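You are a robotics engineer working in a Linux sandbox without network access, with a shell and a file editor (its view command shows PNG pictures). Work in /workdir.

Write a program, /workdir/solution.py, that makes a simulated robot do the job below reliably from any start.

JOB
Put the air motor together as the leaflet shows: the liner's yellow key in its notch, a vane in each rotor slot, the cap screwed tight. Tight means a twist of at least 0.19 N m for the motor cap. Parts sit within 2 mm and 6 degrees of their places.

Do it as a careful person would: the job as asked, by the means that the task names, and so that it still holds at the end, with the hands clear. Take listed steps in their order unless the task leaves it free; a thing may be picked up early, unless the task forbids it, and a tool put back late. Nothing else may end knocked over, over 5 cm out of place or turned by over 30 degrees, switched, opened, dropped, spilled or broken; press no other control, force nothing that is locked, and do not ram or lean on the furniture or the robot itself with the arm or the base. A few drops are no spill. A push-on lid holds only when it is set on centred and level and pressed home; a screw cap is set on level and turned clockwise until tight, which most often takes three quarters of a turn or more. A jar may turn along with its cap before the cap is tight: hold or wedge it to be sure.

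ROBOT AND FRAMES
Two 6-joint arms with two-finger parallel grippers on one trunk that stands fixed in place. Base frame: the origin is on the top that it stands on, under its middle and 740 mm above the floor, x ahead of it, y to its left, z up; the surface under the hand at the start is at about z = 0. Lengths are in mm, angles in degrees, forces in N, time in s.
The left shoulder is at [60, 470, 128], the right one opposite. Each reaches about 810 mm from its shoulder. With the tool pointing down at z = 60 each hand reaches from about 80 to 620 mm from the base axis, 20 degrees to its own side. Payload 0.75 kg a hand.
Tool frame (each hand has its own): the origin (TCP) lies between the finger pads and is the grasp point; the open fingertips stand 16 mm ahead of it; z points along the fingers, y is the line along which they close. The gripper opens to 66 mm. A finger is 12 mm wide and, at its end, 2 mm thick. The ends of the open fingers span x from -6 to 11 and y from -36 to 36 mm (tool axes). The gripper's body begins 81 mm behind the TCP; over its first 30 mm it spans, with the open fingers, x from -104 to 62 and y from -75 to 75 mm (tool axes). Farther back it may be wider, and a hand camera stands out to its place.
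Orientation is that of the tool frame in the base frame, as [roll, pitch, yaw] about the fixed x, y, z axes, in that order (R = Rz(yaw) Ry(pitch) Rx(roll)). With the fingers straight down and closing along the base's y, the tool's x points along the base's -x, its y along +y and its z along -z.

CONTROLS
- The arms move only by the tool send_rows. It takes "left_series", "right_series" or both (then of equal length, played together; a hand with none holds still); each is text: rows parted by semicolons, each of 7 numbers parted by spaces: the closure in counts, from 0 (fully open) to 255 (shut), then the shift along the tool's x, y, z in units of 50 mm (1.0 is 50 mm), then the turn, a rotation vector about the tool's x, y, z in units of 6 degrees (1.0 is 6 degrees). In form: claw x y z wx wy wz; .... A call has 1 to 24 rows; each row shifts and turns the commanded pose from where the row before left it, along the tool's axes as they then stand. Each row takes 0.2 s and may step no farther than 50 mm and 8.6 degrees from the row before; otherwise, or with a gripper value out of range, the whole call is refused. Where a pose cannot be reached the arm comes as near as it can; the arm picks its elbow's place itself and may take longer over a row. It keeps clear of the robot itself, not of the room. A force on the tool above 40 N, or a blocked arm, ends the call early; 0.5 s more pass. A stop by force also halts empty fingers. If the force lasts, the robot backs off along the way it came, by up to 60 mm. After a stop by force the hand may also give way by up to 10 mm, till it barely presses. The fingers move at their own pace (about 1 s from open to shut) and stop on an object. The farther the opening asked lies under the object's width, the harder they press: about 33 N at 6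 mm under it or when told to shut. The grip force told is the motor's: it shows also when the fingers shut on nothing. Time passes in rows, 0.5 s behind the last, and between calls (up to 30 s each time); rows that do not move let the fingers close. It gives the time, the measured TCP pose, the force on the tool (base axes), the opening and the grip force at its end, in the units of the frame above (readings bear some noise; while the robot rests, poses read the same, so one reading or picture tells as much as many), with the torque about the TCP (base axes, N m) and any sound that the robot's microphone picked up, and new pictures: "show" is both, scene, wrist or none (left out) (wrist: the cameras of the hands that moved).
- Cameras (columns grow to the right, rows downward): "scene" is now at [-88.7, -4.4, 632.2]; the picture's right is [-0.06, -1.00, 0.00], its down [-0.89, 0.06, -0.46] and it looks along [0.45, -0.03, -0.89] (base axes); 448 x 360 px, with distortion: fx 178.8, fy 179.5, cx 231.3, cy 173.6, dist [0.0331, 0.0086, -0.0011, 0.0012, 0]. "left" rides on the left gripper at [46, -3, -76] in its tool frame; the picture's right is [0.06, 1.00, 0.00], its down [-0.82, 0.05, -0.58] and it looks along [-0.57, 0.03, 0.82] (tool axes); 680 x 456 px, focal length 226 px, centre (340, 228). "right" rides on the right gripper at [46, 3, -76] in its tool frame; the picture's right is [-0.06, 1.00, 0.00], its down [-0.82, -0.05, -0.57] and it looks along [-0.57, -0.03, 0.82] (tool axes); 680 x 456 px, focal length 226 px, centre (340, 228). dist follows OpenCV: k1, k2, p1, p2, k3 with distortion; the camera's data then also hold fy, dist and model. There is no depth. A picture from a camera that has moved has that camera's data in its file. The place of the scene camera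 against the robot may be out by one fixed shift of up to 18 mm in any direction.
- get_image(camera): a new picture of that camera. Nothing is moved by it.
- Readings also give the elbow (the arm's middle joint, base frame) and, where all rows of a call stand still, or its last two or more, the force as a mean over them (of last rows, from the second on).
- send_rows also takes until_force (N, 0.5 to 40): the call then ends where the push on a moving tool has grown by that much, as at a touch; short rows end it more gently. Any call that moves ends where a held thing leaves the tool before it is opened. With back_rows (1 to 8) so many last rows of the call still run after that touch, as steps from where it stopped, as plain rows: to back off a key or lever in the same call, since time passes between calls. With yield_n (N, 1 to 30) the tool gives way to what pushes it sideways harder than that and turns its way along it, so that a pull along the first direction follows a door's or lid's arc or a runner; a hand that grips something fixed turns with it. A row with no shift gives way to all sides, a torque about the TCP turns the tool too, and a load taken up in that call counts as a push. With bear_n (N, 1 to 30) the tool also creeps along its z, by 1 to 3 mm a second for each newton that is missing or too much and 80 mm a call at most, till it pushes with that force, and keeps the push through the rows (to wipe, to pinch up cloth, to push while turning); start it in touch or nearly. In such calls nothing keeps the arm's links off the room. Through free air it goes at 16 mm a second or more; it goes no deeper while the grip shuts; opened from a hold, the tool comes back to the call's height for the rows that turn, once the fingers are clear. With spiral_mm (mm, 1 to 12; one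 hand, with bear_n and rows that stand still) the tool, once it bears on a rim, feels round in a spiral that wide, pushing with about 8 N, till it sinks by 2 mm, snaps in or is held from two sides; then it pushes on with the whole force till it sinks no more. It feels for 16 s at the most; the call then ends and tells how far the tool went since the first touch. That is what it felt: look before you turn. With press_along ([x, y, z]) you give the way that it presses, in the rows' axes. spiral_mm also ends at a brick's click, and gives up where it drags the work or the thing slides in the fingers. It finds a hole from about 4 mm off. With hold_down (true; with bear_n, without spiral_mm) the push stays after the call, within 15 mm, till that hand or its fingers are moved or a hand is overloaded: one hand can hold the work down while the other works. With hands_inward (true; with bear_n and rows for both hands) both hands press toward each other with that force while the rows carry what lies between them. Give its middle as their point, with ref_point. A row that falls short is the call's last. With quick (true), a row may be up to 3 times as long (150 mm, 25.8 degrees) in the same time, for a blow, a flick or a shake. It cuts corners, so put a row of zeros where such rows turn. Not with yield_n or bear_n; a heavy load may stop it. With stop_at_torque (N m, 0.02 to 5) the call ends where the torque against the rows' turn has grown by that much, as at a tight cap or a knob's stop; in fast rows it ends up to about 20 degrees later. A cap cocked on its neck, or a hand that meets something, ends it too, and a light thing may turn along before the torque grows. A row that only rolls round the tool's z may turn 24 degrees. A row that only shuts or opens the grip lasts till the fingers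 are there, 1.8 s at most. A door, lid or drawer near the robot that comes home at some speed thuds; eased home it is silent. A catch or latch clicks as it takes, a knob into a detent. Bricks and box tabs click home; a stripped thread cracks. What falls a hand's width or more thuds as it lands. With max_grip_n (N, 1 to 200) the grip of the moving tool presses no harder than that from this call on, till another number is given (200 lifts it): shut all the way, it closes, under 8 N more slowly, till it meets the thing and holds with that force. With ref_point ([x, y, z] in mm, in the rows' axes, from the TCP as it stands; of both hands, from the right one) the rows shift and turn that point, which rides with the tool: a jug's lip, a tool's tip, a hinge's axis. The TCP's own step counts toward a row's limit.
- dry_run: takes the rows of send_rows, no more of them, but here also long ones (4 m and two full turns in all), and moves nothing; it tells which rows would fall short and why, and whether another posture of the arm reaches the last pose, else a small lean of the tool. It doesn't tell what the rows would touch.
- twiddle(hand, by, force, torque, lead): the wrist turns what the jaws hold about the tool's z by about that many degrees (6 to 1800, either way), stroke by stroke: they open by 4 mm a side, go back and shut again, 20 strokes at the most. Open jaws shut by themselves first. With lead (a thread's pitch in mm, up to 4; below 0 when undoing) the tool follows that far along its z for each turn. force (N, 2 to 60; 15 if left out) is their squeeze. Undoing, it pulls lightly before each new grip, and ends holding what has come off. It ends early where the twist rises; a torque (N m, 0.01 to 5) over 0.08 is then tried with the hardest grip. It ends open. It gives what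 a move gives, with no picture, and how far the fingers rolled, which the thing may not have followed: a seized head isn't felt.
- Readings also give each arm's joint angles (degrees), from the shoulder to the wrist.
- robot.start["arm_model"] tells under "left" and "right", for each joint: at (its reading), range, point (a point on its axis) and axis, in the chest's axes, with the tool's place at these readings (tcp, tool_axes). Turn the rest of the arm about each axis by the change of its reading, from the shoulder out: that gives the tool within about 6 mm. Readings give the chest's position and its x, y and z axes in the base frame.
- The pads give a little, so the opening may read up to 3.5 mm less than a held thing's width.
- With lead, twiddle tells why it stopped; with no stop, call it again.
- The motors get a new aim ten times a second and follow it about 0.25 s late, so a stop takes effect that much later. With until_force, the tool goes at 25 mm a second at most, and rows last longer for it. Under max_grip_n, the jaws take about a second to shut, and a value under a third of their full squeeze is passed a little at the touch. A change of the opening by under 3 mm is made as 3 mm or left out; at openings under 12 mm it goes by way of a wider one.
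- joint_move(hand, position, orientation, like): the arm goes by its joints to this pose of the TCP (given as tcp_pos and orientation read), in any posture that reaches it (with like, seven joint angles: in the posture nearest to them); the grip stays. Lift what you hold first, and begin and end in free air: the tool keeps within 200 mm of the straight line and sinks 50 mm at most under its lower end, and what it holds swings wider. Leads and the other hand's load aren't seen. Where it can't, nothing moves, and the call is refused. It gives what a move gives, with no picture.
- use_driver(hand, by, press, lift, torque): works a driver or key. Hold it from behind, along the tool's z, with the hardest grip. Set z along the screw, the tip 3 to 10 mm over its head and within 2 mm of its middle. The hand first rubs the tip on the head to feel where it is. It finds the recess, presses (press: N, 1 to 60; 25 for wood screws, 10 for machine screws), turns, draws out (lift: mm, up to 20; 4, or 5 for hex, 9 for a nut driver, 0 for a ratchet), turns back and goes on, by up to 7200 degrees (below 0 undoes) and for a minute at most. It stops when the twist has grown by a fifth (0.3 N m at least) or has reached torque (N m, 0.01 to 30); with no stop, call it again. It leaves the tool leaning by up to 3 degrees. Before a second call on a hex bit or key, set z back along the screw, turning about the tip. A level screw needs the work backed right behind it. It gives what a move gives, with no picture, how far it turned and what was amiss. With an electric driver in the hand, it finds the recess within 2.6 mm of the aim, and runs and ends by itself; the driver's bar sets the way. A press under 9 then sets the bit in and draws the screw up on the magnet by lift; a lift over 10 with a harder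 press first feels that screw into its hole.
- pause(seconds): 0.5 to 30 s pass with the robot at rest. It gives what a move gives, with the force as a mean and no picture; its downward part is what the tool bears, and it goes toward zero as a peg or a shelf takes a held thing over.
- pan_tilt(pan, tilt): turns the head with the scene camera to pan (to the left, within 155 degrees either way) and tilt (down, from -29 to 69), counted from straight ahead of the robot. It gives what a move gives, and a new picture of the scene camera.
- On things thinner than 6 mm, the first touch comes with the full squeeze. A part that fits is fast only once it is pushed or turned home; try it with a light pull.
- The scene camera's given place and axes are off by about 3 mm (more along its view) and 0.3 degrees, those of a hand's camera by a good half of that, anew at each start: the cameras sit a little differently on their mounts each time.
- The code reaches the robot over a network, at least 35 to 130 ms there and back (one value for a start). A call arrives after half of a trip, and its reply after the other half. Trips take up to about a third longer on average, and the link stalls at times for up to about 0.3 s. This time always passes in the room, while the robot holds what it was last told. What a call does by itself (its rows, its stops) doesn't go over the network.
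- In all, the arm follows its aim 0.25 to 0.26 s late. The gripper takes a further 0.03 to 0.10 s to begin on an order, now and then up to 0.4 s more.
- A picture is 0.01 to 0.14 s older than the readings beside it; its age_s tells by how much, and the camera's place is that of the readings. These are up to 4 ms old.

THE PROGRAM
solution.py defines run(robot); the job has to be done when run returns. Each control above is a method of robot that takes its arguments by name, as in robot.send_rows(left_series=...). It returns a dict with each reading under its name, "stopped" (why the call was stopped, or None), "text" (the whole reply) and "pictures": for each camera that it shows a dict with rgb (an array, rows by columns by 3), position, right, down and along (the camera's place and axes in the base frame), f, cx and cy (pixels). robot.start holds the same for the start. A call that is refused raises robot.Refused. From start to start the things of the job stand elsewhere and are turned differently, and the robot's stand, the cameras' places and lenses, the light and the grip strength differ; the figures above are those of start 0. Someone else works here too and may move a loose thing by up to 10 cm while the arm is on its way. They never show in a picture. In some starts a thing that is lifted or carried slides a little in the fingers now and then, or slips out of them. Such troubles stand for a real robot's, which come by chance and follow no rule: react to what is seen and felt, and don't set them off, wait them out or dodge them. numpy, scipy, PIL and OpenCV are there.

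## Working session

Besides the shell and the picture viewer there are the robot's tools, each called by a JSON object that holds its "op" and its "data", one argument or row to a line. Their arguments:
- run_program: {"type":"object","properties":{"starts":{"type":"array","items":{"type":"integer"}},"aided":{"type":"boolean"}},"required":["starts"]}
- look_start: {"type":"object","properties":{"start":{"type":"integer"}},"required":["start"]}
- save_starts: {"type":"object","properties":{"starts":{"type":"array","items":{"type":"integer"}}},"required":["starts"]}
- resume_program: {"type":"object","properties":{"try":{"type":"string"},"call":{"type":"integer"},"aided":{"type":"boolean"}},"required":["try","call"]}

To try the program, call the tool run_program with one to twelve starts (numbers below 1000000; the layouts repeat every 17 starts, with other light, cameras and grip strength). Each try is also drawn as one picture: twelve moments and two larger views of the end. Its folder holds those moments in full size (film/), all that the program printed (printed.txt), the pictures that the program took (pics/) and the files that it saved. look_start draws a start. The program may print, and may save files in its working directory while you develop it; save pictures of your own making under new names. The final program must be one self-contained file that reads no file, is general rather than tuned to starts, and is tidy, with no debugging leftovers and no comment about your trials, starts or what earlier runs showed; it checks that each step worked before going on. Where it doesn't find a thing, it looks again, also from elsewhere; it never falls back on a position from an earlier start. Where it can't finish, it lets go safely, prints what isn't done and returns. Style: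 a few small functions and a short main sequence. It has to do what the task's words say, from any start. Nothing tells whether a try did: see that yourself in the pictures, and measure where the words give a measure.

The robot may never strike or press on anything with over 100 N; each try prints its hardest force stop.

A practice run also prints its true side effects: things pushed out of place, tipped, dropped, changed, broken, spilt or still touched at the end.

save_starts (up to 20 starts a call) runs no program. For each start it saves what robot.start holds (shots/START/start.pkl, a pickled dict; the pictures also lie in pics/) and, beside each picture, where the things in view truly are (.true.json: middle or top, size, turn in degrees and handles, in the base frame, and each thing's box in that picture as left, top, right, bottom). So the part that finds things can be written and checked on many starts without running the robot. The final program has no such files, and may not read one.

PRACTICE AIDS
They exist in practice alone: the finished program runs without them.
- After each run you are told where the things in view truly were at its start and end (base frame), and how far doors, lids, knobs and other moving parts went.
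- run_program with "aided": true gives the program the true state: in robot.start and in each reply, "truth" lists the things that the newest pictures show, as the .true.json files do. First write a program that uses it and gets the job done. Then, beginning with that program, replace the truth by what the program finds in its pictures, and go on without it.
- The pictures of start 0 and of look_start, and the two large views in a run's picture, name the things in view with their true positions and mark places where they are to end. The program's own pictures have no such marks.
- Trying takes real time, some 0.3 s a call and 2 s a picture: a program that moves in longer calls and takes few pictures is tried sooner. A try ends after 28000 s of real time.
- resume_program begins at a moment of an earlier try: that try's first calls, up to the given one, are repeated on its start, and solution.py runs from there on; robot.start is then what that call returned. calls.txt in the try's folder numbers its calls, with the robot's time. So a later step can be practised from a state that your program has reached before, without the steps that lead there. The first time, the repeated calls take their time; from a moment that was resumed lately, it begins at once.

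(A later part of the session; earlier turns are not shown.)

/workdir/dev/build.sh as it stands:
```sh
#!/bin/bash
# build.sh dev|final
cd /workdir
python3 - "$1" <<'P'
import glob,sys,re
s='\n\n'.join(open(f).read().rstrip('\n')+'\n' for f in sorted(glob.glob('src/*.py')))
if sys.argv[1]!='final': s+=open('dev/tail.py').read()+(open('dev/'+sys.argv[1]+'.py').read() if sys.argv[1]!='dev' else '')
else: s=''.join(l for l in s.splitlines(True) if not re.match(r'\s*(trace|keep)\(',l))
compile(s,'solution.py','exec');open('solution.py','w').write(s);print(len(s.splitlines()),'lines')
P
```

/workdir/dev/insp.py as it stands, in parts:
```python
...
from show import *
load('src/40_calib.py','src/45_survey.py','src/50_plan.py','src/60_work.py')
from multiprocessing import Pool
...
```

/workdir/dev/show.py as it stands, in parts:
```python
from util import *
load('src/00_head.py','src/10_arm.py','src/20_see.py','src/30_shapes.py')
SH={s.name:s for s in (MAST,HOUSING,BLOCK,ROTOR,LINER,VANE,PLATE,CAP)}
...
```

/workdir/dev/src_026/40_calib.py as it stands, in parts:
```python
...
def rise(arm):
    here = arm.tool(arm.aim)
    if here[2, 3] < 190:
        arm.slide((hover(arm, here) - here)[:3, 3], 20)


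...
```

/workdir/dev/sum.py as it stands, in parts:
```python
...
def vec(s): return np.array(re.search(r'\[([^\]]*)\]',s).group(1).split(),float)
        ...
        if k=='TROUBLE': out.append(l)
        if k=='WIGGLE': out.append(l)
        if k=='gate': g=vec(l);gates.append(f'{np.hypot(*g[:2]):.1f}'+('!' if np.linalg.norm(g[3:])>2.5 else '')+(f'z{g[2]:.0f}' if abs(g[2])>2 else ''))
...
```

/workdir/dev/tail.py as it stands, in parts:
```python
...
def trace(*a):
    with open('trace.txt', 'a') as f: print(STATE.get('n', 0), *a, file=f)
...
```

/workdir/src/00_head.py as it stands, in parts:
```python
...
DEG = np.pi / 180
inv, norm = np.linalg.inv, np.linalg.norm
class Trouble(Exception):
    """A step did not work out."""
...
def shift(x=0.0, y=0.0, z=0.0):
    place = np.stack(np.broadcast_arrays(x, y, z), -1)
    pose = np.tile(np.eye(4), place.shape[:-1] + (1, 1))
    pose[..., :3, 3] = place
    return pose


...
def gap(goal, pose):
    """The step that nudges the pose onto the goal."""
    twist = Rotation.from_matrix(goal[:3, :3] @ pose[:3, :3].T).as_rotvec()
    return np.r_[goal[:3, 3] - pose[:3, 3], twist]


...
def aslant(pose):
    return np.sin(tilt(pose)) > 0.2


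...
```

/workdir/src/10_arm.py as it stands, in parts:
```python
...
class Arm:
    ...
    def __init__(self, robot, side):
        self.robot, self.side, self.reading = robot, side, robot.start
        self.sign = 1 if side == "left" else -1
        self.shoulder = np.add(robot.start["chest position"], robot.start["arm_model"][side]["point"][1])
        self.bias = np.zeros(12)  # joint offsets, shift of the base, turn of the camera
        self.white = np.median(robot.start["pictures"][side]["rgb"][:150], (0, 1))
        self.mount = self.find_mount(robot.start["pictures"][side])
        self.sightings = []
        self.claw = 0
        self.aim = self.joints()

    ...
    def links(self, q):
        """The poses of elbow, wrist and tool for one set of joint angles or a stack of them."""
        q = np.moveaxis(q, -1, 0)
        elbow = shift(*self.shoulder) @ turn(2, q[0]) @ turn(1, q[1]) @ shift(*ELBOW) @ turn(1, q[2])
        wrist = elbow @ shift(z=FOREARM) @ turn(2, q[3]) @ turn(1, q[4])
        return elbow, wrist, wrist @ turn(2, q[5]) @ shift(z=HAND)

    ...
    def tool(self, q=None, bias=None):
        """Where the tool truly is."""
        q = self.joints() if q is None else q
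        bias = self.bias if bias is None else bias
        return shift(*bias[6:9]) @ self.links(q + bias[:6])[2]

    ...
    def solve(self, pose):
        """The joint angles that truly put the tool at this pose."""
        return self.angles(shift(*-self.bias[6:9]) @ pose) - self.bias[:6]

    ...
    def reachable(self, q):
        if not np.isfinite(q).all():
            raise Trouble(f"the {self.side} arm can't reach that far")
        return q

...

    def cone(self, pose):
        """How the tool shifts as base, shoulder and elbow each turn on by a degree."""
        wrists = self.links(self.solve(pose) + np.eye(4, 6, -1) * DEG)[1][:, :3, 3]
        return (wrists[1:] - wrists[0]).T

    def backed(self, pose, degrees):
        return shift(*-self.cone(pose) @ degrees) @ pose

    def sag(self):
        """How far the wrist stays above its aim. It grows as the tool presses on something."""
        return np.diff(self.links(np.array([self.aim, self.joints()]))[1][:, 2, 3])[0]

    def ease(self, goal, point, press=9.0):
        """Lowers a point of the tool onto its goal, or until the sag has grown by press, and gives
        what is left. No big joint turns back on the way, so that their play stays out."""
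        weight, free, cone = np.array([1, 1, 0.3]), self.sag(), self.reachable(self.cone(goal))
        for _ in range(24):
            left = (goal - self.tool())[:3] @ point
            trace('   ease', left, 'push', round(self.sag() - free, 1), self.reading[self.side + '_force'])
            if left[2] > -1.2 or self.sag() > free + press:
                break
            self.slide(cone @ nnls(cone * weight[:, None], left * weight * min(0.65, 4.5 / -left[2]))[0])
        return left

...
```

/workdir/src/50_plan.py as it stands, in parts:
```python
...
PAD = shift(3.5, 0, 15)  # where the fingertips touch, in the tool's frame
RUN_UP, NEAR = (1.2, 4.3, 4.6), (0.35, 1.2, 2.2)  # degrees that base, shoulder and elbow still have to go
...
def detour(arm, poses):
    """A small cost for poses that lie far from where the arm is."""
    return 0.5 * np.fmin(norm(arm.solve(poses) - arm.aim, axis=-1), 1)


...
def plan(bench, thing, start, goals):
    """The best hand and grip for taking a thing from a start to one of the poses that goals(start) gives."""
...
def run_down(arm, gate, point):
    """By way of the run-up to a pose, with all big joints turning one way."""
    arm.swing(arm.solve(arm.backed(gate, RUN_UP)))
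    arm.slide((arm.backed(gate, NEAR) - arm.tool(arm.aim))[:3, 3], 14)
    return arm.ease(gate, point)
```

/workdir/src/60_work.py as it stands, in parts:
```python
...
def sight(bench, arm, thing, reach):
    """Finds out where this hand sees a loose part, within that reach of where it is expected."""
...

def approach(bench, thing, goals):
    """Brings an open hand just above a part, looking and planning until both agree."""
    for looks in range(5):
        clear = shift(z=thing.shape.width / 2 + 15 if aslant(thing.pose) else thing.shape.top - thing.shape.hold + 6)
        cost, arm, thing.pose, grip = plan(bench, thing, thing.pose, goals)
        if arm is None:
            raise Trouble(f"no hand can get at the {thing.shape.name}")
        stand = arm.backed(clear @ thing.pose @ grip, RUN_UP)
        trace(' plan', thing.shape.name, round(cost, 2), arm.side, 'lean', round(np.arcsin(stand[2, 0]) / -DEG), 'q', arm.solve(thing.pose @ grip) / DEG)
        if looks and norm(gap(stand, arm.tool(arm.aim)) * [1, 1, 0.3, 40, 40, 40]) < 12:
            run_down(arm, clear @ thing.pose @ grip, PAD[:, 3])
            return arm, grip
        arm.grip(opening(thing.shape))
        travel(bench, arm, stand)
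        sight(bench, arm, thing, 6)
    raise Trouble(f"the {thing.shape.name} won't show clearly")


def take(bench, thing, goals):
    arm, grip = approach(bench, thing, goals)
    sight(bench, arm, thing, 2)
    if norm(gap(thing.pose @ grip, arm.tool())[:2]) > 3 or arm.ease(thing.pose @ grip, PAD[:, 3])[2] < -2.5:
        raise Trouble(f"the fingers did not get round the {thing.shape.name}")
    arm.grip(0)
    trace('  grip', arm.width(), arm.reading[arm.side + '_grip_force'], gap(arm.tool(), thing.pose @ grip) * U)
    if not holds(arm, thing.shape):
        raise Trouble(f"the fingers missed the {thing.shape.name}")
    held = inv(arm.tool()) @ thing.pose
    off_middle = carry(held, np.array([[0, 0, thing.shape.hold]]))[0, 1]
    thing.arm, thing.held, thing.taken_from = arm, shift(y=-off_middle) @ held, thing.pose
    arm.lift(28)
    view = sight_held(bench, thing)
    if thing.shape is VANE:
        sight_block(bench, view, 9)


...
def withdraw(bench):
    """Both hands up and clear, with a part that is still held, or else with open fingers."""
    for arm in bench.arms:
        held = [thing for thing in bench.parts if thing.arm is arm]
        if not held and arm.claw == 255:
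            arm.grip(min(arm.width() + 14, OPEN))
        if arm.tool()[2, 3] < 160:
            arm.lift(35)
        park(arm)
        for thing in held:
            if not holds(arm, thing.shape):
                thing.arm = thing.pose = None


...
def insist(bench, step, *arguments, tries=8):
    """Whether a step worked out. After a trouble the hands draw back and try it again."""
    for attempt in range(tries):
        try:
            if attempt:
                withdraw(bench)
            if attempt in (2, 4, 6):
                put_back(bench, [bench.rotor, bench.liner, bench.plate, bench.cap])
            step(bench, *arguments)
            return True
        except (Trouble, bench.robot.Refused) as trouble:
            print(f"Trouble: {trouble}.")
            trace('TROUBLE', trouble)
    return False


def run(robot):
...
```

```bash
cd /workdir && cp -r src dev/src_034 && python3 - <<'E'
import re
def sub(f,a,b):
    s=open(f).read();assert s.count(a)==1,(f,a,s.count(a));open(f,'w').write(s.replace(a,b))
sub('src/10_arm.py','''    def cone(self, pose):
        """How the tool shifts as base, shoulder and elbow each turn on by a degree."""
        wrists = self.links(self.solve(pose) + np.eye(4, 6, -1) * DEG)[1][:, :3, 3]
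        return (wrists[1:] - wrists[0]).T

    def backed(self, pose, degrees):
        return shift(*-self.cone(pose) @ degrees) @ pose
''','''    def backed(self, pose, degrees):
        """The pose, shifted to where base, shoulder and elbow still have these degrees to go."""
        q = self.solve(pose)
        there, before = self.links(np.array([q, q - np.r_[degrees, 0, 0, 0] * DEG]))[1][:, :3, 3]
        return shift(*before - there) @ pose
''')
sub('src/10_arm.py','''        weight, free, cone = np.array([1, 1, 0.3]), self.sag(), self.reachable(self.cone(goal))
''','''        cone = self.reachable(np.column_stack([(goal - self.backed(goal, joint))[:3, 3] for joint in np.eye(3)]))
        weight, free = np.array([1, 1, 0.3]), self.sag()
''')
sub('src/10_arm.py','''        self.sightings = []
        self.claw = 0''','''        self.sightings = []  # of the housing, for the calibration
        self.snags = []  # postures in which the current step ran into trouble
        self.claw = 0''')
sub('src/50_plan.py','''    """A small cost for poses that lie far from where the arm is."""
    return 0.5 * np.fmin(norm(arm.solve(poses) - arm.aim, axis=-1), 1)
''','''    """A small cost for poses that lie far from where the arm is, or near to where it ran into trouble."""
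    apart = norm(arm.solve(poses)[:, None] - [arm.aim, *arm.snags], axis=-1)
    return 0.5 * np.fmin(apart[:, 0], 1) + (apart[:, 1:] < 25 * DEG).sum(1)
''')
sub('src/60_work.py','''def approach(bench, thing, goals):
    """Brings an open hand just above a part, looking and planning until both agree."""
    for looks in range(5):
        clear = shift(z=thing.shape.width / 2 + 15 if aslant(thing.pose) else thing.shape.top - thing.shape.hold + 6)
        cost, arm, thing.pose, grip = plan(bench, thing, thing.pose, goals)
        if arm is None:
            raise Trouble(f"no hand can get at the {thing.shape.name}")
        stand = arm.backed(clear @ thing.pose @ grip, RUN_UP)
''','''def just_above(thing, grip):
    """The tool's pose for a grip, raised until the fingers are clear of the part."""
    shape = thing.shape
    return shift(z=shape.width / 2 + 15 if aslant(thing.pose) else shape.top - shape.hold + 6) @ thing.pose @ grip


def approach(bench, thing, goals):
    """Brings an open hand above a part, looking and planning until both agree. Gives the hand and its grip."""
    for looks in range(5):
        cost, arm, thing.pose, grip = plan(bench, thing, thing.pose, goals)
        if np.isinf(cost):
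            raise Trouble(f"no hand can get at the {thing.shape.name}")
        stand = arm.backed(just_above(thing, grip), RUN_UP)
''')
sub('src/60_work.py','''            run_down(arm, clear @ thing.pose @ grip, PAD[:, 3])
            return arm, grip
''','''            return arm, grip
''')
sub('src/60_work.py','''def take(bench, thing, goals):
    arm, grip = approach(bench, thing, goals)
    sight(bench, arm, thing, 2)
    if norm(gap(thing.pose @ grip, arm.tool())[:2]) > 3 or arm.ease(thing.pose @ grip, PAD[:, 3])[2] < -2.5:
        raise''','''def close_in(bench, arm, thing, grip):
    """Whether the open fingers got down round the part, after a last look from just above it."""
    for _ in range(3):
        run_down(arm, just_above(thing, grip), PAD[:, 3])
        sight(bench, arm, thing, 3)
        trace('  above', gap(just_above(thing, grip), arm.tool()) * U)
        if norm(gap(thing.pose @ grip, arm.tool())[:2]) < 3:
            return arm.ease(thing.pose @ grip, PAD[:, 3])[2] > -2.5
        rise(arm)
    return False


def take(bench, thing, goals):
    arm, grip = approach(bench, thing, goals)
    if not close_in(bench, arm, thing, grip):
        raise''')
sub('src/60_work.py','''    for attempt in range(tries):
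        try:''','''    for arm in bench.arms:
        arm.snags = []
    for attempt in range(tries):
        try:''')
sub('src/60_work.py','''            trace('TROUBLE', trouble)
''','''            trace('TROUBLE', trouble)
            for arm in bench.arms:
                arm.snags.append(arm.aim)
''')
sub('dev/sum.py',"        if k=='WIGGLE'","        if k=='above' and np.hypot(*vec(l)[:2])>2.2: out.append(l)\n        if k=='REFUSED': out.append(l)\n        if k=='WIGGLE'")
E
grep -n "cone\|detour" src/*.py; dev/build.sh dev
```

```text
src/10_arm.py:131:        cone = self.reachable(np.column_stack([(goal - self.backed(goal, joint))[:3, 3] for joint in np.eye(3)]))
src/10_arm.py:138:            self.slide(cone @ nnls(cone * weight[:, None], left * weight * min(0.65, 4.5 / -left[2]))[0])
src/50_plan.py:58:def detour(arm, poses):
src/50_plan.py:87:            cost = cost + effort(bench, arm, pose @ options, opening(thing.shape), [thing]) + detour(arm, pose @ options)
src/50_plan.py:103:    costs = goal_effort(bench, thing.arm, thing, tools) + detour(thing.arm, tools)
1422 lines
```

{"op": "run_program", "data": {
  "starts": [143,169,170,171,172,173,174,175,176,177,178,179],
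  "aided": true
}}

```text
start 143: the program ran to its end; ended at 663 s after 489 calls; force stops 0; side effects: none; picture: runs/035_start143/film.png
truly, at the start (base frame, mm): slotted rotor middle [404.0, 225.0, 27.0], turned 55.0 degrees; rotor vane middle [233.0, 177.0, 21.0], turned 9.0 degrees; rotor vane middle [239.0, 142.0, 21.0], turned 9.0 degrees; rotor vane middle [245.0, 106.0, 21.0], turned 9.0 degrees; rotor vane middle [250.0, 70.0, 21.0], turned 9.0 degrees; cylinder liner middle [384.0, -173.0, 17.0], turned 119.0 degrees; brass end plate middle [306.0, -349.0, 5.0], turned 13.0 degrees; motor cap middle [264.0, -50.0, 22.0], turned -98.0 degrees; vane block middle [237.0, 157.0, 8.0], turned -81.0 degrees; leaflet middle [623.0, -127.0, 133.0], turned -73.0 degrees
truly, at the end (base frame, mm): slotted rotor middle [347.0, -51.0, 81.0], turned -7.0 degrees; rotor vane middle [233.0, 177.0, 21.0], turned 9.0 degrees; rotor vane middle [239.0, 142.0, 21.0], turned 9.0 degrees; rotor vane middle [245.0, 106.0, 21.0], turned 9.0 degrees; cylinder liner middle [346.0, -52.0, 87.0], turned -96.0 degrees; brass end plate middle [306.0, -349.0, 5.0], turned 13.0 degrees; motor cap middle [264.0, -50.0, 22.0], turned -98.0 degrees; vane block middle [237.0, 157.0, 8.0], turned -81.0 degrees
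Trouble: the liner is not in its seat.
Trouble: the liner is not where it was.
Trouble: the liner is not where it was.
Trouble: the liner is not where it was.
Trouble: the liner is not where it was.
Trouble: the liner is not where it was.
Trouble: the liner is not where it was.
Trouble: the liner was not found.
Not done: fit the liner, fit the vane, fit the vane, fit the vane, fit the vane, fit the end plate, fit the cap, screw the cap tight.

start 169: the program ran to its end; ended at 861 s after 749 calls; force stops 0; side effects: none; picture: runs/035_start169/film.png
truly, at the start (base frame, mm): slotted rotor middle [385.0, -35.0, 17.0], turned -88.0 degrees; rotor vane middle [336.0, 177.0, 21.0], turned -24.0 degrees; rotor vane middle [321.0, 144.0, 21.0], turned -24.0 degrees; rotor vane middle [307.0, 111.0, 21.0], turned -24.0 degrees; rotor vane middle [292.0, 78.0, 21.0], turned -24.0 degrees; cylinder liner middle [282.0, -226.0, 17.0], turned -107.0 degrees; brass end plate middle [169.0, -65.0, 5.0], turned -60.0 degrees; motor cap middle [298.0, -349.0, 22.0], turned 172.0 degrees; vane block middle [328.0, 159.0, 8.0], turned -114.0 degrees; leaflet middle [559.0, -133.0, 133.0], turned -106.0 degrees
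truly, at the end (base frame, mm): slotted rotor middle [295.0, -100.0, 79.0], turned -117.0 degrees; rotor vane middle [284.0, -94.0, 79.0], turned -27.0 degrees; rotor vane middle [290.0, -111.0, 79.0], turned -115.0 degrees; rotor vane middle [300.0, -90.0, 79.0], turned -117.0 degrees; rotor vane middle [306.0, -105.0, 79.0], turned -27.0 degrees; cylinder liner middle [293.0, -101.0, 79.0], turned -89.0 degrees; brass end plate middle [295.0, -99.0, 101.0], turned -74.0 degrees; motor cap middle [295.0, -100.0, 89.0], turned -152.0 degrees; vane block middle [332.0, 164.0, 8.0], turned -113.0 degrees; notebook middle [625.0, 380.0, 7.0], turned -84.0 degrees; leaflet middle [559.0, -133.0, 133.0], turned -106.0 degrees
The air motor is together and its cap is tight.

start 170: the program ran to its end; ended at 778 s after 684 calls; force stops 0; side effects: none; picture: runs/035_start170/film.png
truly, at the start (base frame, mm): slotted rotor middle [211.0, 37.0, 27.0], turned -149.0 degrees; rotor vane middle [266.0, 253.0, 21.0], turned -17.0 degrees; rotor vane middle [256.0, 219.0, 21.0], turned -17.0 degrees; rotor vane middle [246.0, 184.0, 21.0], turned -17.0 degrees; rotor vane middle [235.0, 150.0, 21.0], turned -17.0 degrees; cylinder liner middle [414.0, -102.0, 17.0], turned 23.0 degrees; brass end plate middle [405.0, -232.0, 5.0], turned 168.0 degrees; motor cap middle [252.0, -175.0, 22.0], turned 152.0 degrees; vane block middle [261.0, 234.0, 8.0], turned -107.0 degrees; leaflet middle [602.0, -15.0, 133.0], turned -88.0 degrees
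truly, at the end (base frame, mm): slotted rotor middle [345.0, -50.0, 79.0], turned 170.0 degrees; rotor vane middle [357.0, -52.0, 79.0], turned -10.0 degrees; rotor vane middle [333.0, -48.0, 79.0], turned -9.0 degrees; rotor vane middle [343.0, -62.0, 79.0], turned -102.0 degrees; rotor vane middle [347.0, -37.0, 79.0], turned -102.0 degrees; cylinder liner middle [343.0, -50.0, 79.0], turned -90.0 degrees; brass end plate middle [344.0, -50.0, 101.0], turned -175.0 degrees; motor cap middle [345.0, -50.0, 89.0], turned 157.0 degrees; vane block middle [262.0, 233.0, 8.0], turned -107.0 degrees; notebook middle [675.0, 430.0, 7.0], turned -84.0 degrees
The air motor is together and its cap is tight.

start 171: the program ran to its end; ended at 722 s after 661 calls; force stops 0; side effects: none; picture: runs/035_start171/film.png
truly, at the start (base frame, mm): slotted rotor middle [151.0, 203.0, 27.0], turned -105.0 degrees; rotor vane middle [254.0, 269.0, 21.0], turned 11.0 degrees; rotor vane middle [261.0, 234.0, 21.0], turned 11.0 degrees; rotor vane middle [268.0, 199.0, 21.0], turned 11.0 degrees; rotor vane middle [275.0, 163.0, 21.0], turned 11.0 degrees; cylinder liner middle [277.0, -75.0, 17.0], turned 13.0 degrees; brass end plate middle [327.0, -175.0, 5.0], turned 75.0 degrees; motor cap middle [426.0, -54.0, 22.0], turned 71.0 degrees; vane block middle [258.0, 250.0, 8.0], turned -79.0 degrees; torch middle [715.0, -420.0, 22.0], turned -105.0 degrees; leaflet middle [654.0, 153.0, 133.0], turned -90.0 degrees
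truly, at the end (base frame, mm): slotted rotor middle [345.0, 50.0, 79.0], turned -93.0 degrees; brass end plate middle [345.0, 51.0, 101.0], turned 90.0 degrees; motor cap middle [345.0, 50.0, 89.0], turned 88.0 degrees; vane block middle [261.0, 248.0, 8.0], turned -78.0 degrees
The air motor is together and its cap is tight.

start 172: the program ran to its end; ended at 773 s after 697 calls; force stops 0; side effects: none; picture: runs/035_start172/film.png
truly, at the start (base frame, mm): slotted rotor middle [443.0, -28.0, 27.0], turned -49.0 degrees; rotor vane middle [391.0, 138.0, 21.0], turned 29.0 degrees; rotor vane middle [409.0, 107.0, 21.0], turned 29.0 degrees; rotor vane middle [426.0, 75.0, 21.0], turned 29.0 degrees; rotor vane middle [444.0, 44.0, 21.0], turned 29.0 degrees; cylinder liner middle [172.0, -275.0, 17.0], turned 147.0 degrees; brass end plate middle [372.0, -284.0, 5.0], turned -154.0 degrees; motor cap middle [271.0, -120.0, 22.0], turned -136.0 degrees; vane block middle [401.0, 121.0, 8.0], turned -61.0 degrees; leaflet middle [635.0, -113.0, 133.0], turned -89.0 degrees
truly, at the end (base frame, mm): slotted rotor middle [295.0, 0.0, 79.0], turned -25.0 degrees; brass end plate middle [295.0, 0.0, 101.0], turned -124.0 degrees; motor cap middle [295.0, 0.0, 89.0], turned -136.0 degrees; vane block middle [399.0, 125.0, 8.0], turned -61.0 degrees; notebook middle [625.0, 480.0, 7.0], turned -84.0 degrees; torch middle [665.0, -470.0, 22.0], turned -105.0 degrees
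The air motor is together and its cap is tight.

start 173: the program ran to its end; ended at 787 s after 720 calls; force stops 0; side effects: none; picture: runs/035_start173/film.png
truly, at the start (base frame, mm): slotted rotor middle [165.0, 287.0, 27.0], turned -98.0 degrees; rotor vane middle [271.0, 230.0, 21.0], turned -4.0 degrees; rotor vane middle [268.0, 194.0, 21.0], turned -4.0 degrees; rotor vane middle [265.0, 158.0, 21.0], turned -4.0 degrees; cylinder liner middle [423.0, 28.0, 17.0], turned 101.0 degrees; brass end plate middle [424.0, -190.0, 5.0], turned 179.0 degrees; motor cap middle [132.0, -346.0, 22.0], turned 150.0 degrees; vane block middle [272.0, 246.0, 8.0], turned -94.0 degrees; torch middle [665.0, -470.0, 22.0], turned -105.0 degrees; leaflet middle [635.0, 95.0, 133.0], turned -86.0 degrees
truly, at the end (base frame, mm): slotted rotor middle [295.0, 0.0, 79.0], turned -106.0 degrees; brass end plate middle [295.0, 0.0, 101.0], turned -149.0 degrees; motor cap middle [295.0, 0.0, 89.0], turned 173.0 degrees; vane block middle [276.0, 250.0, 8.0], turned -94.0 degrees; notebook middle [625.0, 480.0, 7.0], turned -84.0 degrees; torch middle [665.0, -470.0, 22.0], turned -105.0 degrees
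Trouble: the cap is not where it was.
The air motor is together and its cap is tight.

start 174: the program ran to its end; ended at 785 s after 679 calls; force stops 0; side effects: none; picture: runs/035_start174/film.png
truly, at the start (base frame, mm): slotted rotor middle [244.0, -9.0, 27.0], turned -23.0 degrees; rotor vane middle [283.0, 151.0, 21.0], turned -28.0 degrees; rotor vane middle [266.0, 119.0, 21.0], turned -28.0 degrees; rotor vane middle [249.0, 88.0, 21.0], turned -28.0 degrees; rotor vane middle [232.0, 56.0, 21.0], turned -28.0 degrees; cylinder liner middle [305.0, -244.0, 17.0], turned -145.0 degrees; brass end plate middle [372.0, -40.0, 5.0], turned 87.0 degrees; motor cap middle [85.0, -75.0, 22.0], turned 102.0 degrees; vane block middle [273.0, 133.0, 8.0], turned -118.0 degrees; leaflet middle [538.0, 8.0, 133.0], turned -84.0 degrees; notebook middle [525.0, 380.0, 7.0], turned -84.0 degrees
truly, at the end (base frame, mm): slotted rotor middle [195.0, -100.0, 79.0], turned -23.0 degrees; rotor vane middle [200.0, -89.0, 79.0], turned -113.0 degrees; rotor vane middle [190.0, -110.0, 79.0], turned -113.0 degrees; rotor vane middle [207.0, -105.0, 79.0], turned -23.0 degrees; rotor vane middle [184.0, -95.0, 79.0], turned 158.0 degrees; cylinder liner middle [193.0, -100.0, 79.0], turned -90.0 degrees; brass end plate middle [195.0, -100.0, 101.0], turned 72.0 degrees; motor cap middle [195.0, -100.0, 89.0], turned 118.0 degrees; notebook middle [525.0, 380.0, 7.0], turned -84.0 degrees; vane block middle [276.0, 134.0, 8.0], turned -118.0 degrees; torch middle [565.0, -570.0, 22.0], turned -105.0 degrees
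The air motor is together and its cap is tight.

start 175: the program ran to its end; ended at 745 s after 662 calls; force stops 0; side effects: none; picture: runs/035_start175/film.png
truly, at the start (base frame, mm): slotted rotor middle [279.0, 244.0, 27.0], turned -103.0 degrees; cylinder liner middle [196.0, -361.0, 17.0], turned -84.0 degrees; brass end plate middle [179.0, -71.0, 5.0], turned -18.0 degrees; motor cap middle [30.0, 103.0, 22.0], turned 80.0 degrees; torch middle [565.0, -420.0, 22.0], turned -105.0 degrees; vane block middle [189.0, 235.0, 8.0], turned -76.0 degrees; notebook middle [525.0, 530.0, 7.0], turned -84.0 degrees; masking tape middle [565.0, -820.0, 13.0], turned -90.0 degrees
truly, at the end (base frame, mm): slotted rotor middle [195.0, 50.0, 79.0], turned -121.0 degrees; brass end plate middle [196.0, 50.0, 101.0], turned -4.0 degrees; motor cap middle [195.0, 50.0, 89.0], turned -56.0 degrees; vane block middle [189.0, 235.0, 8.0], turned -76.0 degrees; torch middle [565.0, -420.0, 22.0], turned -105.0 degrees; notebook middle [525.0, 530.0, 7.0], turned -84.0 degrees
The air motor is together and its cap is tight.

start 176: the program ran to its end; ended at 891 s after 741 calls; force stops 0; side effects: none; picture: runs/035_start176/film.png
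truly, at the start (base frame, mm): slotted rotor middle [199.0, 95.0, 27.0], turned 108.0 degrees; rotor vane middle [293.0, 258.0, 21.0], turned 34.0 degrees; rotor vane middle [313.0, 228.0, 21.0], turned 34.0 degrees; rotor vane middle [333.0, 198.0, 21.0], turned 34.0 degrees; rotor vane middle [353.0, 168.0, 21.0], turned 34.0 degrees; cylinder liner middle [276.0, 62.0, 17.0], turned 50.0 degrees; brass end plate middle [173.0, -191.0, 5.0], turned 0.0 degrees; motor cap middle [185.0, -286.0, 22.0], turned 93.0 degrees; leaflet middle [503.0, -124.0, 133.0], turned -93.0 degrees; vane block middle [305.0, 241.0, 8.0], turned -56.0 degrees; notebook middle [625.0, 430.0, 7.0], turned -84.0 degrees
truly, at the end (base frame, mm): motor cap middle [295.0, -50.0, 89.0], turned 125.0 degrees; vane block middle [308.0, 238.0, 8.0], turned -56.0 degrees; leaflet middle [503.0, -124.0, 133.0], turned -93.0 degrees; notebook middle [625.0, 430.0, 7.0], turned -84.0 degrees; torch middle [665.0, -520.0, 22.0], turned -105.0 degrees
Trouble: the cap is not where it was.
The air motor is together and its cap is tight.

start 177: the program ran to its end; ended at 823 s after 743 calls; force stops 0; side effects: none; picture: runs/035_start177/film.png
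truly, at the start (base frame, mm): slotted rotor middle [404.0, 225.0, 27.0], turned 55.0 degrees; rotor vane middle [233.0, 177.0, 21.0], turned 9.0 degrees; rotor vane middle [239.0, 142.0, 21.0], turned 9.0 degrees; rotor vane middle [245.0, 106.0, 21.0], turned 9.0 degrees; rotor vane middle [250.0, 70.0, 21.0], turned 9.0 degrees; cylinder liner middle [384.0, -173.0, 17.0], turned 119.0 degrees; brass end plate middle [306.0, -349.0, 5.0], turned 13.0 degrees; motor cap middle [264.0, -50.0, 22.0], turned -98.0 degrees; vane block middle [237.0, 157.0, 8.0], turned -81.0 degrees; leaflet middle [623.0, -127.0, 133.0], turned -73.0 degrees
truly, at the end (base frame, mm): motor cap middle [345.0, -50.0, 89.0], turned -97.0 degrees; vane block middle [240.0, 151.0, 8.0], turned -80.0 degrees
Trouble: the end plate is not where it was.
The air motor is together and its cap is tight.

start 178: the program ran to its end; ended at 770 s after 672 calls; force stops 0; side effects: none; picture: runs/035_start178/film.png
truly, at the start (base frame, mm): slotted rotor middle [198.0, 199.0, 27.0], turned 5.0 degrees; cylinder liner middle [90.0, -160.0, 17.0], turned 170.0 degrees; brass end plate middle [200.0, -147.0, 5.0], turned 72.0 degrees; motor cap middle [260.0, -247.0, 22.0], turned -165.0 degrees; torch middle [515.0, -470.0, 22.0], turned -105.0 degrees; notebook middle [475.0, 480.0, 7.0], turned -84.0 degrees; vane block middle [100.0, 260.0, 8.0], turned -101.0 degrees
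truly, at the end (base frame, mm): slotted rotor middle [145.0, 0.0, 79.0], turned -28.0 degrees; brass end plate middle [145.0, 0.0, 101.0], turned 102.0 degrees; motor cap middle [145.0, 0.0, 89.0], turned -133.0 degrees; notebook middle [475.0, 480.0, 7.0], turned -84.0 degrees; torch middle [515.0, -470.0, 22.0], turned -105.0 degrees; vane block middle [99.0, 257.0, 8.0], turned -101.0 degrees
The air motor is together and its cap is tight.

start 179: the program ran to its end; ended at 784 s after 707 calls; force stops 0; side effects: none; picture: runs/035_start179/film.png
truly, at the start (base frame, mm): slotted rotor middle [132.0, 3.0, 27.0], turned -15.0 degrees; rotor vane middle [327.0, 285.0, 21.0], turned -3.0 degrees; rotor vane middle [326.0, 249.0, 21.0], turned -3.0 degrees; rotor vane middle [324.0, 213.0, 21.0], turned -3.0 degrees; rotor vane middle [322.0, 177.0, 21.0], turned -3.0 degrees; cylinder liner middle [214.0, 181.0, 17.0], turned 126.0 degrees; brass end plate middle [226.0, -345.0, 5.0], turned -38.0 degrees; motor cap middle [94.0, -146.0, 22.0], turned -67.0 degrees; vane block middle [326.0, 265.0, 8.0], turned -93.0 degrees; leaflet middle [607.0, 57.0, 133.0], turned -89.0 degrees
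truly, at the end (base frame, mm): slotted rotor middle [245.0, 0.0, 79.0], turned -29.0 degrees; rotor vane middle [251.0, 11.0, 79.0], turned -118.0 degrees; rotor vane middle [239.0, -12.0, 79.0], turned -118.0 degrees; rotor vane middle [258.0, -7.0, 79.0], turned -29.0 degrees; rotor vane middle [235.0, 5.0, 79.0], turned -28.0 degrees; cylinder liner middle [244.0, 0.0, 79.0], turned -90.0 degrees; brass end plate middle [244.0, 0.0, 101.0], turned -9.0 degrees; motor cap middle [245.0, 0.0, 89.0], turned -81.0 degrees; vane block middle [329.0, 268.0, 8.0], turned -93.0 degrees; notebook middle [575.0, 480.0, 7.0], turned -84.0 degrees; torch middle [615.0, -470.0, 22.0], turned -105.0 degrees
The air motor is together and its cap is tight.
```

```bash
cd /workdir && python3 dev/sum.py 035; awk '$1+0>=140 && $1+0<=300' runs/035_start143/trace.txt | cut -c1-180 | grep -v "   slack\|^[0-9]*        \["
```

```text
== 035_start143 489 end 771 robot 555 | insp r0.86 l0.67 l0.31 l0.05 l0.03 l0.17 l0.05 l0.08 
  gates 2.2 2.0 0.9 | 1.5! 2.0 0.5 | 
  done r0.69/0.0 l0.55/13.5
  low 251:rotor 0.2
   160 above [-3.41 -2.11 -1.44 0.53 -0.85 0.59]
   183 slip liner 0.33 [-1.9  0.4 -0.3  0.2 -7.6  1.8]
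   187 slip liner 0.53 [ 1.2  0.4  4.9 -0.2 12.3  2.4]
   195 slip liner 0.64 [-0.   0.8 -3.7  0.6 -4.9 -1.3]
   198 slip liner 0.81 [ 0.6  0.3  0.   0.4  2.2 -0.9]
   225 WIGGLE T[342, -49, 92] y-91 t4
   229 WIGGLE T[346, -52, 88] y-93 t15
   251 TROUBLE the liner is not in its seat
   268 TROUBLE the liner is not where it was
   309 TROUBLE the liner is not where it was
   347 TROUBLE the liner is not where it was
   386 TROUBLE the liner is not where it was
   423 TROUBLE the liner is not where it was
   464 TROUBLE the liner is not where it was
   489 TROUBLE the liner was not found
== 035_start169 749 end 964 robot 795 | insp r0.68 r0.68 l0.90 p0.90 c0.93 
  gates 0.8 | 0.4 | 0.4 | 1.7 1.8 0.7 | 1.7 0.7 | 2.9z3 0.9 | 0.6 | 1.0 | | 
  done r0.61/1.0 l0.63/-0.5 v0.75/-1.0 v0.73/-0.5 v0.73/-2.0 v0.72/-1.0 p0.96/-2.0 c0.82/-0.5 c0.76/0.0
  low 628:housing 0.36
   168 REFUSED [-84.84 40.28 46.86 -2.69 41.72 2.99] [ -60.84 25.95 70.98 -35.74 46.39 -127.66]
   740 tight stroke 3 [0.07 0.08 0.08 0.25 0.34 0.38]
== 035_start170 684 end 842 robot 698 | insp r0.80 l0.88 p0.93 c0.94 
  gates 0.6 | 0.5 | 1.8 1.0 | 1.0 | 1.4 1.3 | 0.5 | 0.9 | 1.4 2.1 0.8 | | 
  done r0.7/1.0 l0.71/-2.0 v0.77/-2.0 v0.61/0.5 v0.63/-1.5 v0.71/-1.0 p0.96/-2.0 c0.85/1.5 c0.76/3.0
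  low 539:housing 0.37, 549:housing 0.41, 560:housing 0.38
   395 slip vane 0.94 [-1.5  0.2 -0.2 -0.   0.  -0. ]
   674 tight stroke 3 [0.01 0.12 0.15 0.2  0.32 0.35]
== 035_start171 661 end 810 robot 648 | insp r0.80 l0.89 p0.92 c0.88 
  gates 0.1 | 0.8 | 0.4 | 0.1 | 0.2 | 1.2 | 1.1 | 0.6 | | 
  done r0.68/-2.0 l0.76/2.5 v0.59/14.0 v0.56/14.0 v0.76/-2.0 v0.67/-2.0 p0.95/0.5 c0.65/0.0 c0.7/-0.5
   165 REFUSED [-69.09 44.83 26.79 0.91 93.91 154.72] [-52.11 26.51 58.53 -12.49 93.88 -87.47]
   166 REFUSED [-69.09 44.83 26.79 0.91 93.91 154.72] [-60.6 35.67 42.66 -5.79 93.9 33.62]
   652 tight stroke 3 [0.04 0.17 0.21 0.29 0.35 0.35]
== 035_start172 697 end 853 robot 721 | insp r0.80 l0.94 p0.93 c0.95 
  gates 0.7 | 0.7 | 1.1 | 0.3 | 0.6 | 0.9 | 0.4 | 1.4 2.1 1.8 | | 
  done r0.68/-0.5 l0.61/0.5 v0.73/0.0 v0.63/1.5 v0.79/-2.0 v0.78/-1.5 p0.96/-0.5 c0.82/1.0 c0.74/0.0
   362 WIGGLE T[290, -11, 96] y-115 t2 T[399, 124, 8] y-61 t0
   686 tight stroke 3 [0.02 0.04 0.05 0.09 0.36 0.52]
== 035_start173 720 end 899 robot 748 | insp r0.84 l0.91 p0.90 c0.08 c0.83 
  gates 0.7 | 0.5 | 0.8 | 1.3 0.4 | 0.4 | 1.1 | 1.3 1.0 | 1.6 2.0 1.7 | | 
  done r0.71/0.0 l0.68/-1.5 v0.64/2.5 v0.57/0.0 v0.79/-2.0 v0.75/1.0 p0.96/-0.5 c0.76/0.0 c0.8/-1.0
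   509 TROUBLE the cap is not where it was
   711 tight stroke 3 [0.04 0.15 0.19 0.24 0.35 0.36]
== 035_start174 679 end 927 robot 743 | insp r0.89 l0.91 p0.93 c0.91 
  gates 0.6 | 0.7 | 1.4 2.3z2 0.8 | 0.4 | 1.1z2 | 1.0 | 0.4 | 1.1 | | 
  done r0.77/0.0 l0.66/0.5 v0.66/-0.5 v0.72/-1.5 v0.74/0.0 v0.77/1.0 p0.96/-0.5 c0.81/-2.0 c0.79/-1.5
   669 tight stroke 3 [ 0.06  0.04 -0.01  0.05  0.31  0.33]
== 035_start175 662 end 886 robot 707 | insp r0.81 l0.93 p0.92 c0.87 
  gates 1.4 0.3 | 0.9 | 0.8 | 1.0 | 0.7 | 0.4 | 0.4 | 0.3 | | 
  done r0.71/1.5 l0.62/0.5 v0.72/1.0 v0.63/0.0 v0.82/1.5 v0.72/-2.0 p0.96/-1.0 c0.92/-2.0 c0.76/-1.5
  low 541:housing 0.16
   172 slip liner 0.79 [-1.  -0.   3.3 -0.1 -3.2 -0.9]
   654 tight stroke 3 [0.11 0.14 0.23 0.29 0.37 0.35]
== 035_start176 741 end 1004 robot 827 | insp r0.85 l0.83 p0.90 c0.91 c0.92 
  gates 0.7 | 0.3 | 2.2z2 1.1 | 1.6 0.7 | 1.9 0.6 | 1.5 1.1 | 0.5 | 1.0 | | 
  done r0.64/0.0 l0.58/-1.5 v0.73/-2.0 v0.72/1.5 v0.68/-0.5 v0.81/0.0 p0.96/-0.5 c0.82/1.5 c0.8/-2.0
  low 549:sight cap 0.0, 618:housing 0.34
   76 above [ 1.1 2.05 -0.81 0.76 -0.65 -0.49]
   96 slip rotor 0.84 [ 0.4  0.1  3.6 -0.4 -0.3 -0.3]
   165 slip liner 0.83 [-0.4  0.   5.8 -0.2 -3.1  0.6]
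   549 TROUBLE the cap is not where it was
   618 slip cap 0.75 [-0.7  0.1  3.1 -0.1  0.3 -0. ]
   732 tight stroke 3 [0.01 0.06 0.19 0.29 0.4  0.36]
== 035_start177 743 end 897 robot 746 | insp r0.84 l0.97 p0.93 p0.93 c0.88 
  gates 0.7 | 0.9 | 1.0 | 2.0z3 1.4 1.2 | 0.4 | 1.5 1.1 | 0.7 | 0.8 | | 
  done r0.68/0.0 l0.67/1.0 v0.77/0.5 v0.63/-1.0 v0.69/-1.0 v0.81/-0.5 p0.96/-1.0 c0.76/0.0 c0.74/1.0
  low 482:sight plate 0.0
   482 TROUBLE the end plate is not where it was
   735 tight stroke 3 [0.05 0.2  0.22 0.27 0.38 0.37]
== 035_start178 672 end 862 robot 708 | insp r0.80 l0.90 p0.92 c0.93 
  gates 1.3 | 0.9 | 0.9 | 0.4 | 0.3 | 0.2 | 0.1 | 1.7 2.0 0.9 | | 
  done r0.55/-1.5 l0.6/-0.5 v0.7/6.5 v0.77/0.5 v0.58/1.5 v0.77/0.5 p0.96/-2.0 c0.85/-1.0 c0.72/-1.5
  low 521:housing 0.37, 532:housing 0.37, 543:housing 0.33
   532 slip cap 0.77 [-0.6 -0.   2.6  0.1 -0.7  0. ]
   664 tight stroke 6 [0.   0.54 0.62]
== 035_start179 707 end 936 robot 745 | insp r0.88 l0.91 p0.93 c0.92 
  gates 0.2 | 1.8 1.4 1.3 | 0.3 | 1.2 | 1.9z3 1.4 0.4 | 0.7 | 0.1 | 0.3 | | 
  done r0.73/-0.5 l0.68/-1.5 v0.69/5.5 v0.59/2.0 v0.81/2.0 v0.79/4.5 p0.96/-2.0 c0.86/-0.5 c0.76/0.0
   697 tight stroke 3 [-0.01 -0.03  0.14  0.24  0.33  0.32]
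143   around -110 
147   around 110 
148   inspect liner [0.67 0.67 0.67 0.67 0.52 0.46 0.46 0.67 0.47] [177, 177, 175, 183, 25, -33, -37, 174, -35] [ 4.84  4.07 -0.32  0.28 -0.33 -2.78] tilt 0 T[384, -173, 17] y119 t
148  plan liner 1.15 right lean 0 q [  43.76   25.27   93.3    -2.94   63.84 -136.78]
153   sight liner 0.78 [ 1.27 -1.12  0.22  0.25 -0.37  2.5 ] T[384, -173, 17] y119 t0
153  plan liner 0.96 right lean -1 q [  43.55   24.96   93.77   -2.98   63.23 -139.47]
155    ease [ -4.47   1.85 -19.02] push 0.0 [1.7, 1.1, 3.3]
156    ease [ -3.09   0.98 -13.94] push -0.6 [2.6, 0.3, 3.7]
157    ease [ -1.59   1.1  -10.05] push 0.0 [1.4, 1.7, 3.6]
158    ease [-0.81  0.32 -6.08] push 0.6 [2.1, 1.0, 3.6]
159    ease [-0.21  0.36 -1.18] push -0.4 [-0.4, -0.3, 2.0]
160   sight liner 0.67 [-3.34 -1.93 -0.91  0.15 -0.41  0.26] T[384, -173, 17] y119 t0
160   above [-3.41 -2.11 -1.44  0.53 -0.85  0.59]
163    ease [ -4.43   1.73 -20.8 ] push 0.0 [2.4, 1.5, 4.2]
164    ease [ -3.35   2.11 -15.5 ] push -0.8 [2.2, 0.8, 3.9]
165    ease [ -2.07   0.82 -10.93] push -0.9 [1.4, 0.7, 3.9]
166    ease [-0.59  0.85 -6.05] push -1.3 [2.0, 0.3, 3.5]
167    ease [-0.92  0.07 -2.18] push -1.2 [1.9, 0.8, 4.7]
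168    ease [ 0.29  0.08 -0.28] push -1.7 [1.7, 1.1, 4.3]
169   sight liner 0.64 [ 0.27 -0.23 -0.3   0.13 -0.45  0.22] T[384, -173, 17] y119 t0
169   above [ 0.72 -0.16  0.39  0.27 -0.77  0.19]
169    ease [  0.92  -0.08 -18.56] push 0.0 [-0.4, -1.7, 2.2]
170    ease [  0.44  -1.16 -16.03] push 1.9 [3.0, 1.8, 3.7]
171    ease [  0.79  -1.03 -10.66] push 1.1 [1.5, 1.6, 3.6]
172    ease [ 0.75 -1.1  -6.89] push 1.8 [1.6, 1.6, 3.3]
173    ease [ 0.41 -0.96 -2.03] push 1.4 [2.1, 0.4, 4.2]
174    ease [ 1.11 -1.06 -0.83] push 1.6 [2.0, 1.5, 3.4]
175   grip 45.2 31.4 [-1.26  1.04 -0.76 -0.41  0.74 -0.43]
182    lift [ 1.57  1.68 25.42 -0.03  0.07 -0.  ]
183   held liner 0.33 [-1.86  0.4  -0.3   0.17 -7.58  1.84] w 45.2 T[386, -172, 43] y119 t0
187   held liner 0.53 [ 1.19  0.44  4.87 -0.22 12.34  2.38] w 45.2 T[341, -70, 170] y-91 t7
187   housing 0.54 [-2.07  0.68  0.22  0.01  0.   -0.03]
187   rotor 0.62 [ 0.11 -1.05  0.03 -0.    0.01 -6.16]
189    ease [ -1.25   6.9  -19.75] push 0.0 [2.6, 2.6, 3.4]
190    ease [ -1.17   5.04 -15.29] push 0.0 [1.6, 1.2, 2.8]
191    ease [-0.52  3.49 -9.79] push -1.0 [1.7, 0.8, 3.7]
192    ease [-0.32  1.79 -5.21] push -1.0 [1.7, 2.1, 2.9]
193    ease [ 0.05  1.43 -2.1 ] push -0.8 [1.4, 1.6, 3.1]
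194    ease [1.21 0.59 1.31] push -2.4 [2.0, 2.3, 2.7]
195   held liner 0.64 [-0.03  0.85 -3.74  0.65 -4.86 -1.28] w 45.2 T[336, -46, 117] y-89 t6
195   gate [ 1.4  -0.51 -1.61  3.35  3.41 -0.95] q [58.81 33.84 59.07 -8.16 89.65 83.48]
198   held liner 0.81 [ 0.63  0.32  0.02  0.36  2.18 -0.89] w 45.2 T[338, -66, 153] y-90 t4
198   housing 0.51 [ 0.73 -0.36 -0.37  0.    0.    0.09]
198   rotor 0.54 [ 1.59 -0.7   0.   -0.02  0.01  7.92]
200    ease [ -0.08   6.11 -20.04] push 0.0 [3.3, 2.1, 3.5]
201    ease [ -0.83   4.66 -15.39] push -0.2 [2.0, 1.9, 3.0]
202    ease [ -0.21   3.96 -10.79] push -0.2 [1.9, 3.1, 2.8]
203    ease [ 0.2   3.36 -5.6 ] push -0.9 [3.0, 2.3, 3.0]
204    ease [0.19 1.97 1.04] push -3.2 [-1.9, -3.6, 0.2]
205   held liner 0.84 [-0.17 -0.01  0.05  0.01 -0.85  0.07] w 45.2 T[339, -49, 114] y-91 t3
205   gate [ 0.28  2.02  1.8   1.37 -0.16  0.4 ] q [57.14 33.31 60.58 -5.39 88.43 83.83]
208   held liner 0.81 [ 0.16  0.    0.04 -0.09  1.05  0.06] w 45.2 T[339, -66, 153] y-90 t4
208   housing 0.51 [ 0.22 -0.16 -0.26  0.    0.    0.01]
208   rotor 0.61 [-0.02  0.23 -0.01 -0.03  0.01 -2.28]
210    ease [ -0.48   6.41 -18.8 ] push 0.0 [1.8, 2.6, 2.6]
211    ease [ -1.18   4.76 -13.82] push -0.5 [1.3, 2.5, 2.5]
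212    ease [-0.33  3.65 -8.42] push -1.4 [1.9, 3.0, 1.9]
213    ease [ 0.2   1.4  -3.23] push -2.1 [0.6, 1.0, 2.0]
214    ease [-0.24  0.45 -2.07] push -1.1 [2.5, 2.5, 2.8]
215    ease [ 0.32  0.46 -0.13] push -1.7 [0.2, -0.7, 1.7]
216   held liner 0.81 [-0.05  0.06 -0.12  0.03 -0.91 -0.22] w 45.2 T[339, -48, 115] y-90 t4
216   gate [ 0.25  0.43  0.24  1.    0.36 -0.27] q [57.35 33.03 60.84 -5.75 87.88 83.57]
216    ease [  0.25   0.43 -35.26] push 0.0 [-0.4, -1.4, 1.8]
217    ease [ -0.22  -0.78 -32.12] push 1.3 [2.2, 2.9, 2.2]
218    ease [ -0.48   0.06 -27.85] push 1.6 [2.5, 1.8, 3.0]
219    ease [ -0.16   0.47 -23.65] push 1.9 [2.0, 1.7, 3.1]
220    ease [ -1.06   0.06 -19.67] push 2.4 [1.6, 1.6, 2.7]
221    ease [ -0.92   0.53 -15.05] push 2.2 [2.0, 1.2, 8.0]
222    ease [ -1.73   0.18 -13.82] push 5.5 [3.6, 3.7, 10.0]
223    ease [ -2.66   0.4  -12.31] push 8.4 [5.0, 2.9, 17.1]
224    ease [ -2.99   0.99 -11.64] push 12.2 [4.4, 1.8, 17.0]
225   WIGGLE T[342, -49, 92] y-91 t4
226    ease [-5.38  2.77 -8.91] push 0.0 [7.1, 2.3, 16.0]
227    ease [-6.3   3.48 -6.78] push 2.3 [8.4, -0.7, 15.0]
228    ease [-6.46  3.72 -6.25] push 6.2 [7.8, -3.2, 19.2]
229   WIGGLE T[346, -52, 88] y-93 t15
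230    ease [-3.36  2.09 -1.23] push 0.0 [5.6, -4.4, 14.1]
231    ease [-3.29  2.14 -1.25] push 0.8 [6.2, -6.7, 13.8]
232    ease [-3.34  2.17 -1.22] push 1.6 [9.4, -1.4, 16.8]
233    ease [-3.43  2.24 -1.28] push 2.4 [6.2, -9.0, 15.0]
234    ease [-3.48  2.27 -1.26] push 3.2 [8.0, -8.1, 17.0]
235    ease [-3.47  2.34 -1.21] push 3.9 [10.2, -6.2, 18.5]
236    ease [-3.56  2.41 -1.27] push 4.7 [10.4, -9.4, 17.6]
237    ease [-3.55  2.48 -1.33] push 5.6 [11.7, -7.8, 20.0]
238    ease [-3.65  2.44 -1.28] push 6.3 [9.2, -14.4, 18.7]
239    ease [-3.64  2.52 -1.34] push 7.2 [9.9, -16.5, 19.6]
250    lift [ 1.81  2.2  39.16  0.7  -0.34 -0.18]
251   housing 0.53 [ 0.98 -0.07 -0.35  0.    0.    0.06]
251   rotor 0.2 [-1.17  0.66  0.    0.   -0.   -4.44]
251  done liner 0.55 height 13.5 T[346, -52, 87] y-96 t14
251 TROUBLE the liner is not in its seat
253    lift [ 1.76  1.6  46.08  0.94 -0.76  0.14]
255 in place [0.92 0.88 0.91 0.73]
259   around 0 
263   around -110 
267   around 110 
268   inspect liner [0.28 0.16 0.17 0.23 0.23 0.23 0.22 0.31 0.24] [-244, -201, -195, -146, -148, -148, -320, -208, -267] [-23.68 -22.7  -72.96  -0.03   0.    31.75] tilt 0 T[346, 
268 TROUBLE the liner is not where it was
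275    lift [ 2.54  0.67 31.69 -0.49  0.17  0.64]
296 still cap 0.84
296 still end plate 0.87
296 still vane block 0.95
296 pick_out liner 0.35 [ 623.4  -536.58   22.8 ] -105 90
296 vanes [0.36 0.64 0.64 0.41 0.01 0.01]
300   around 0 
```

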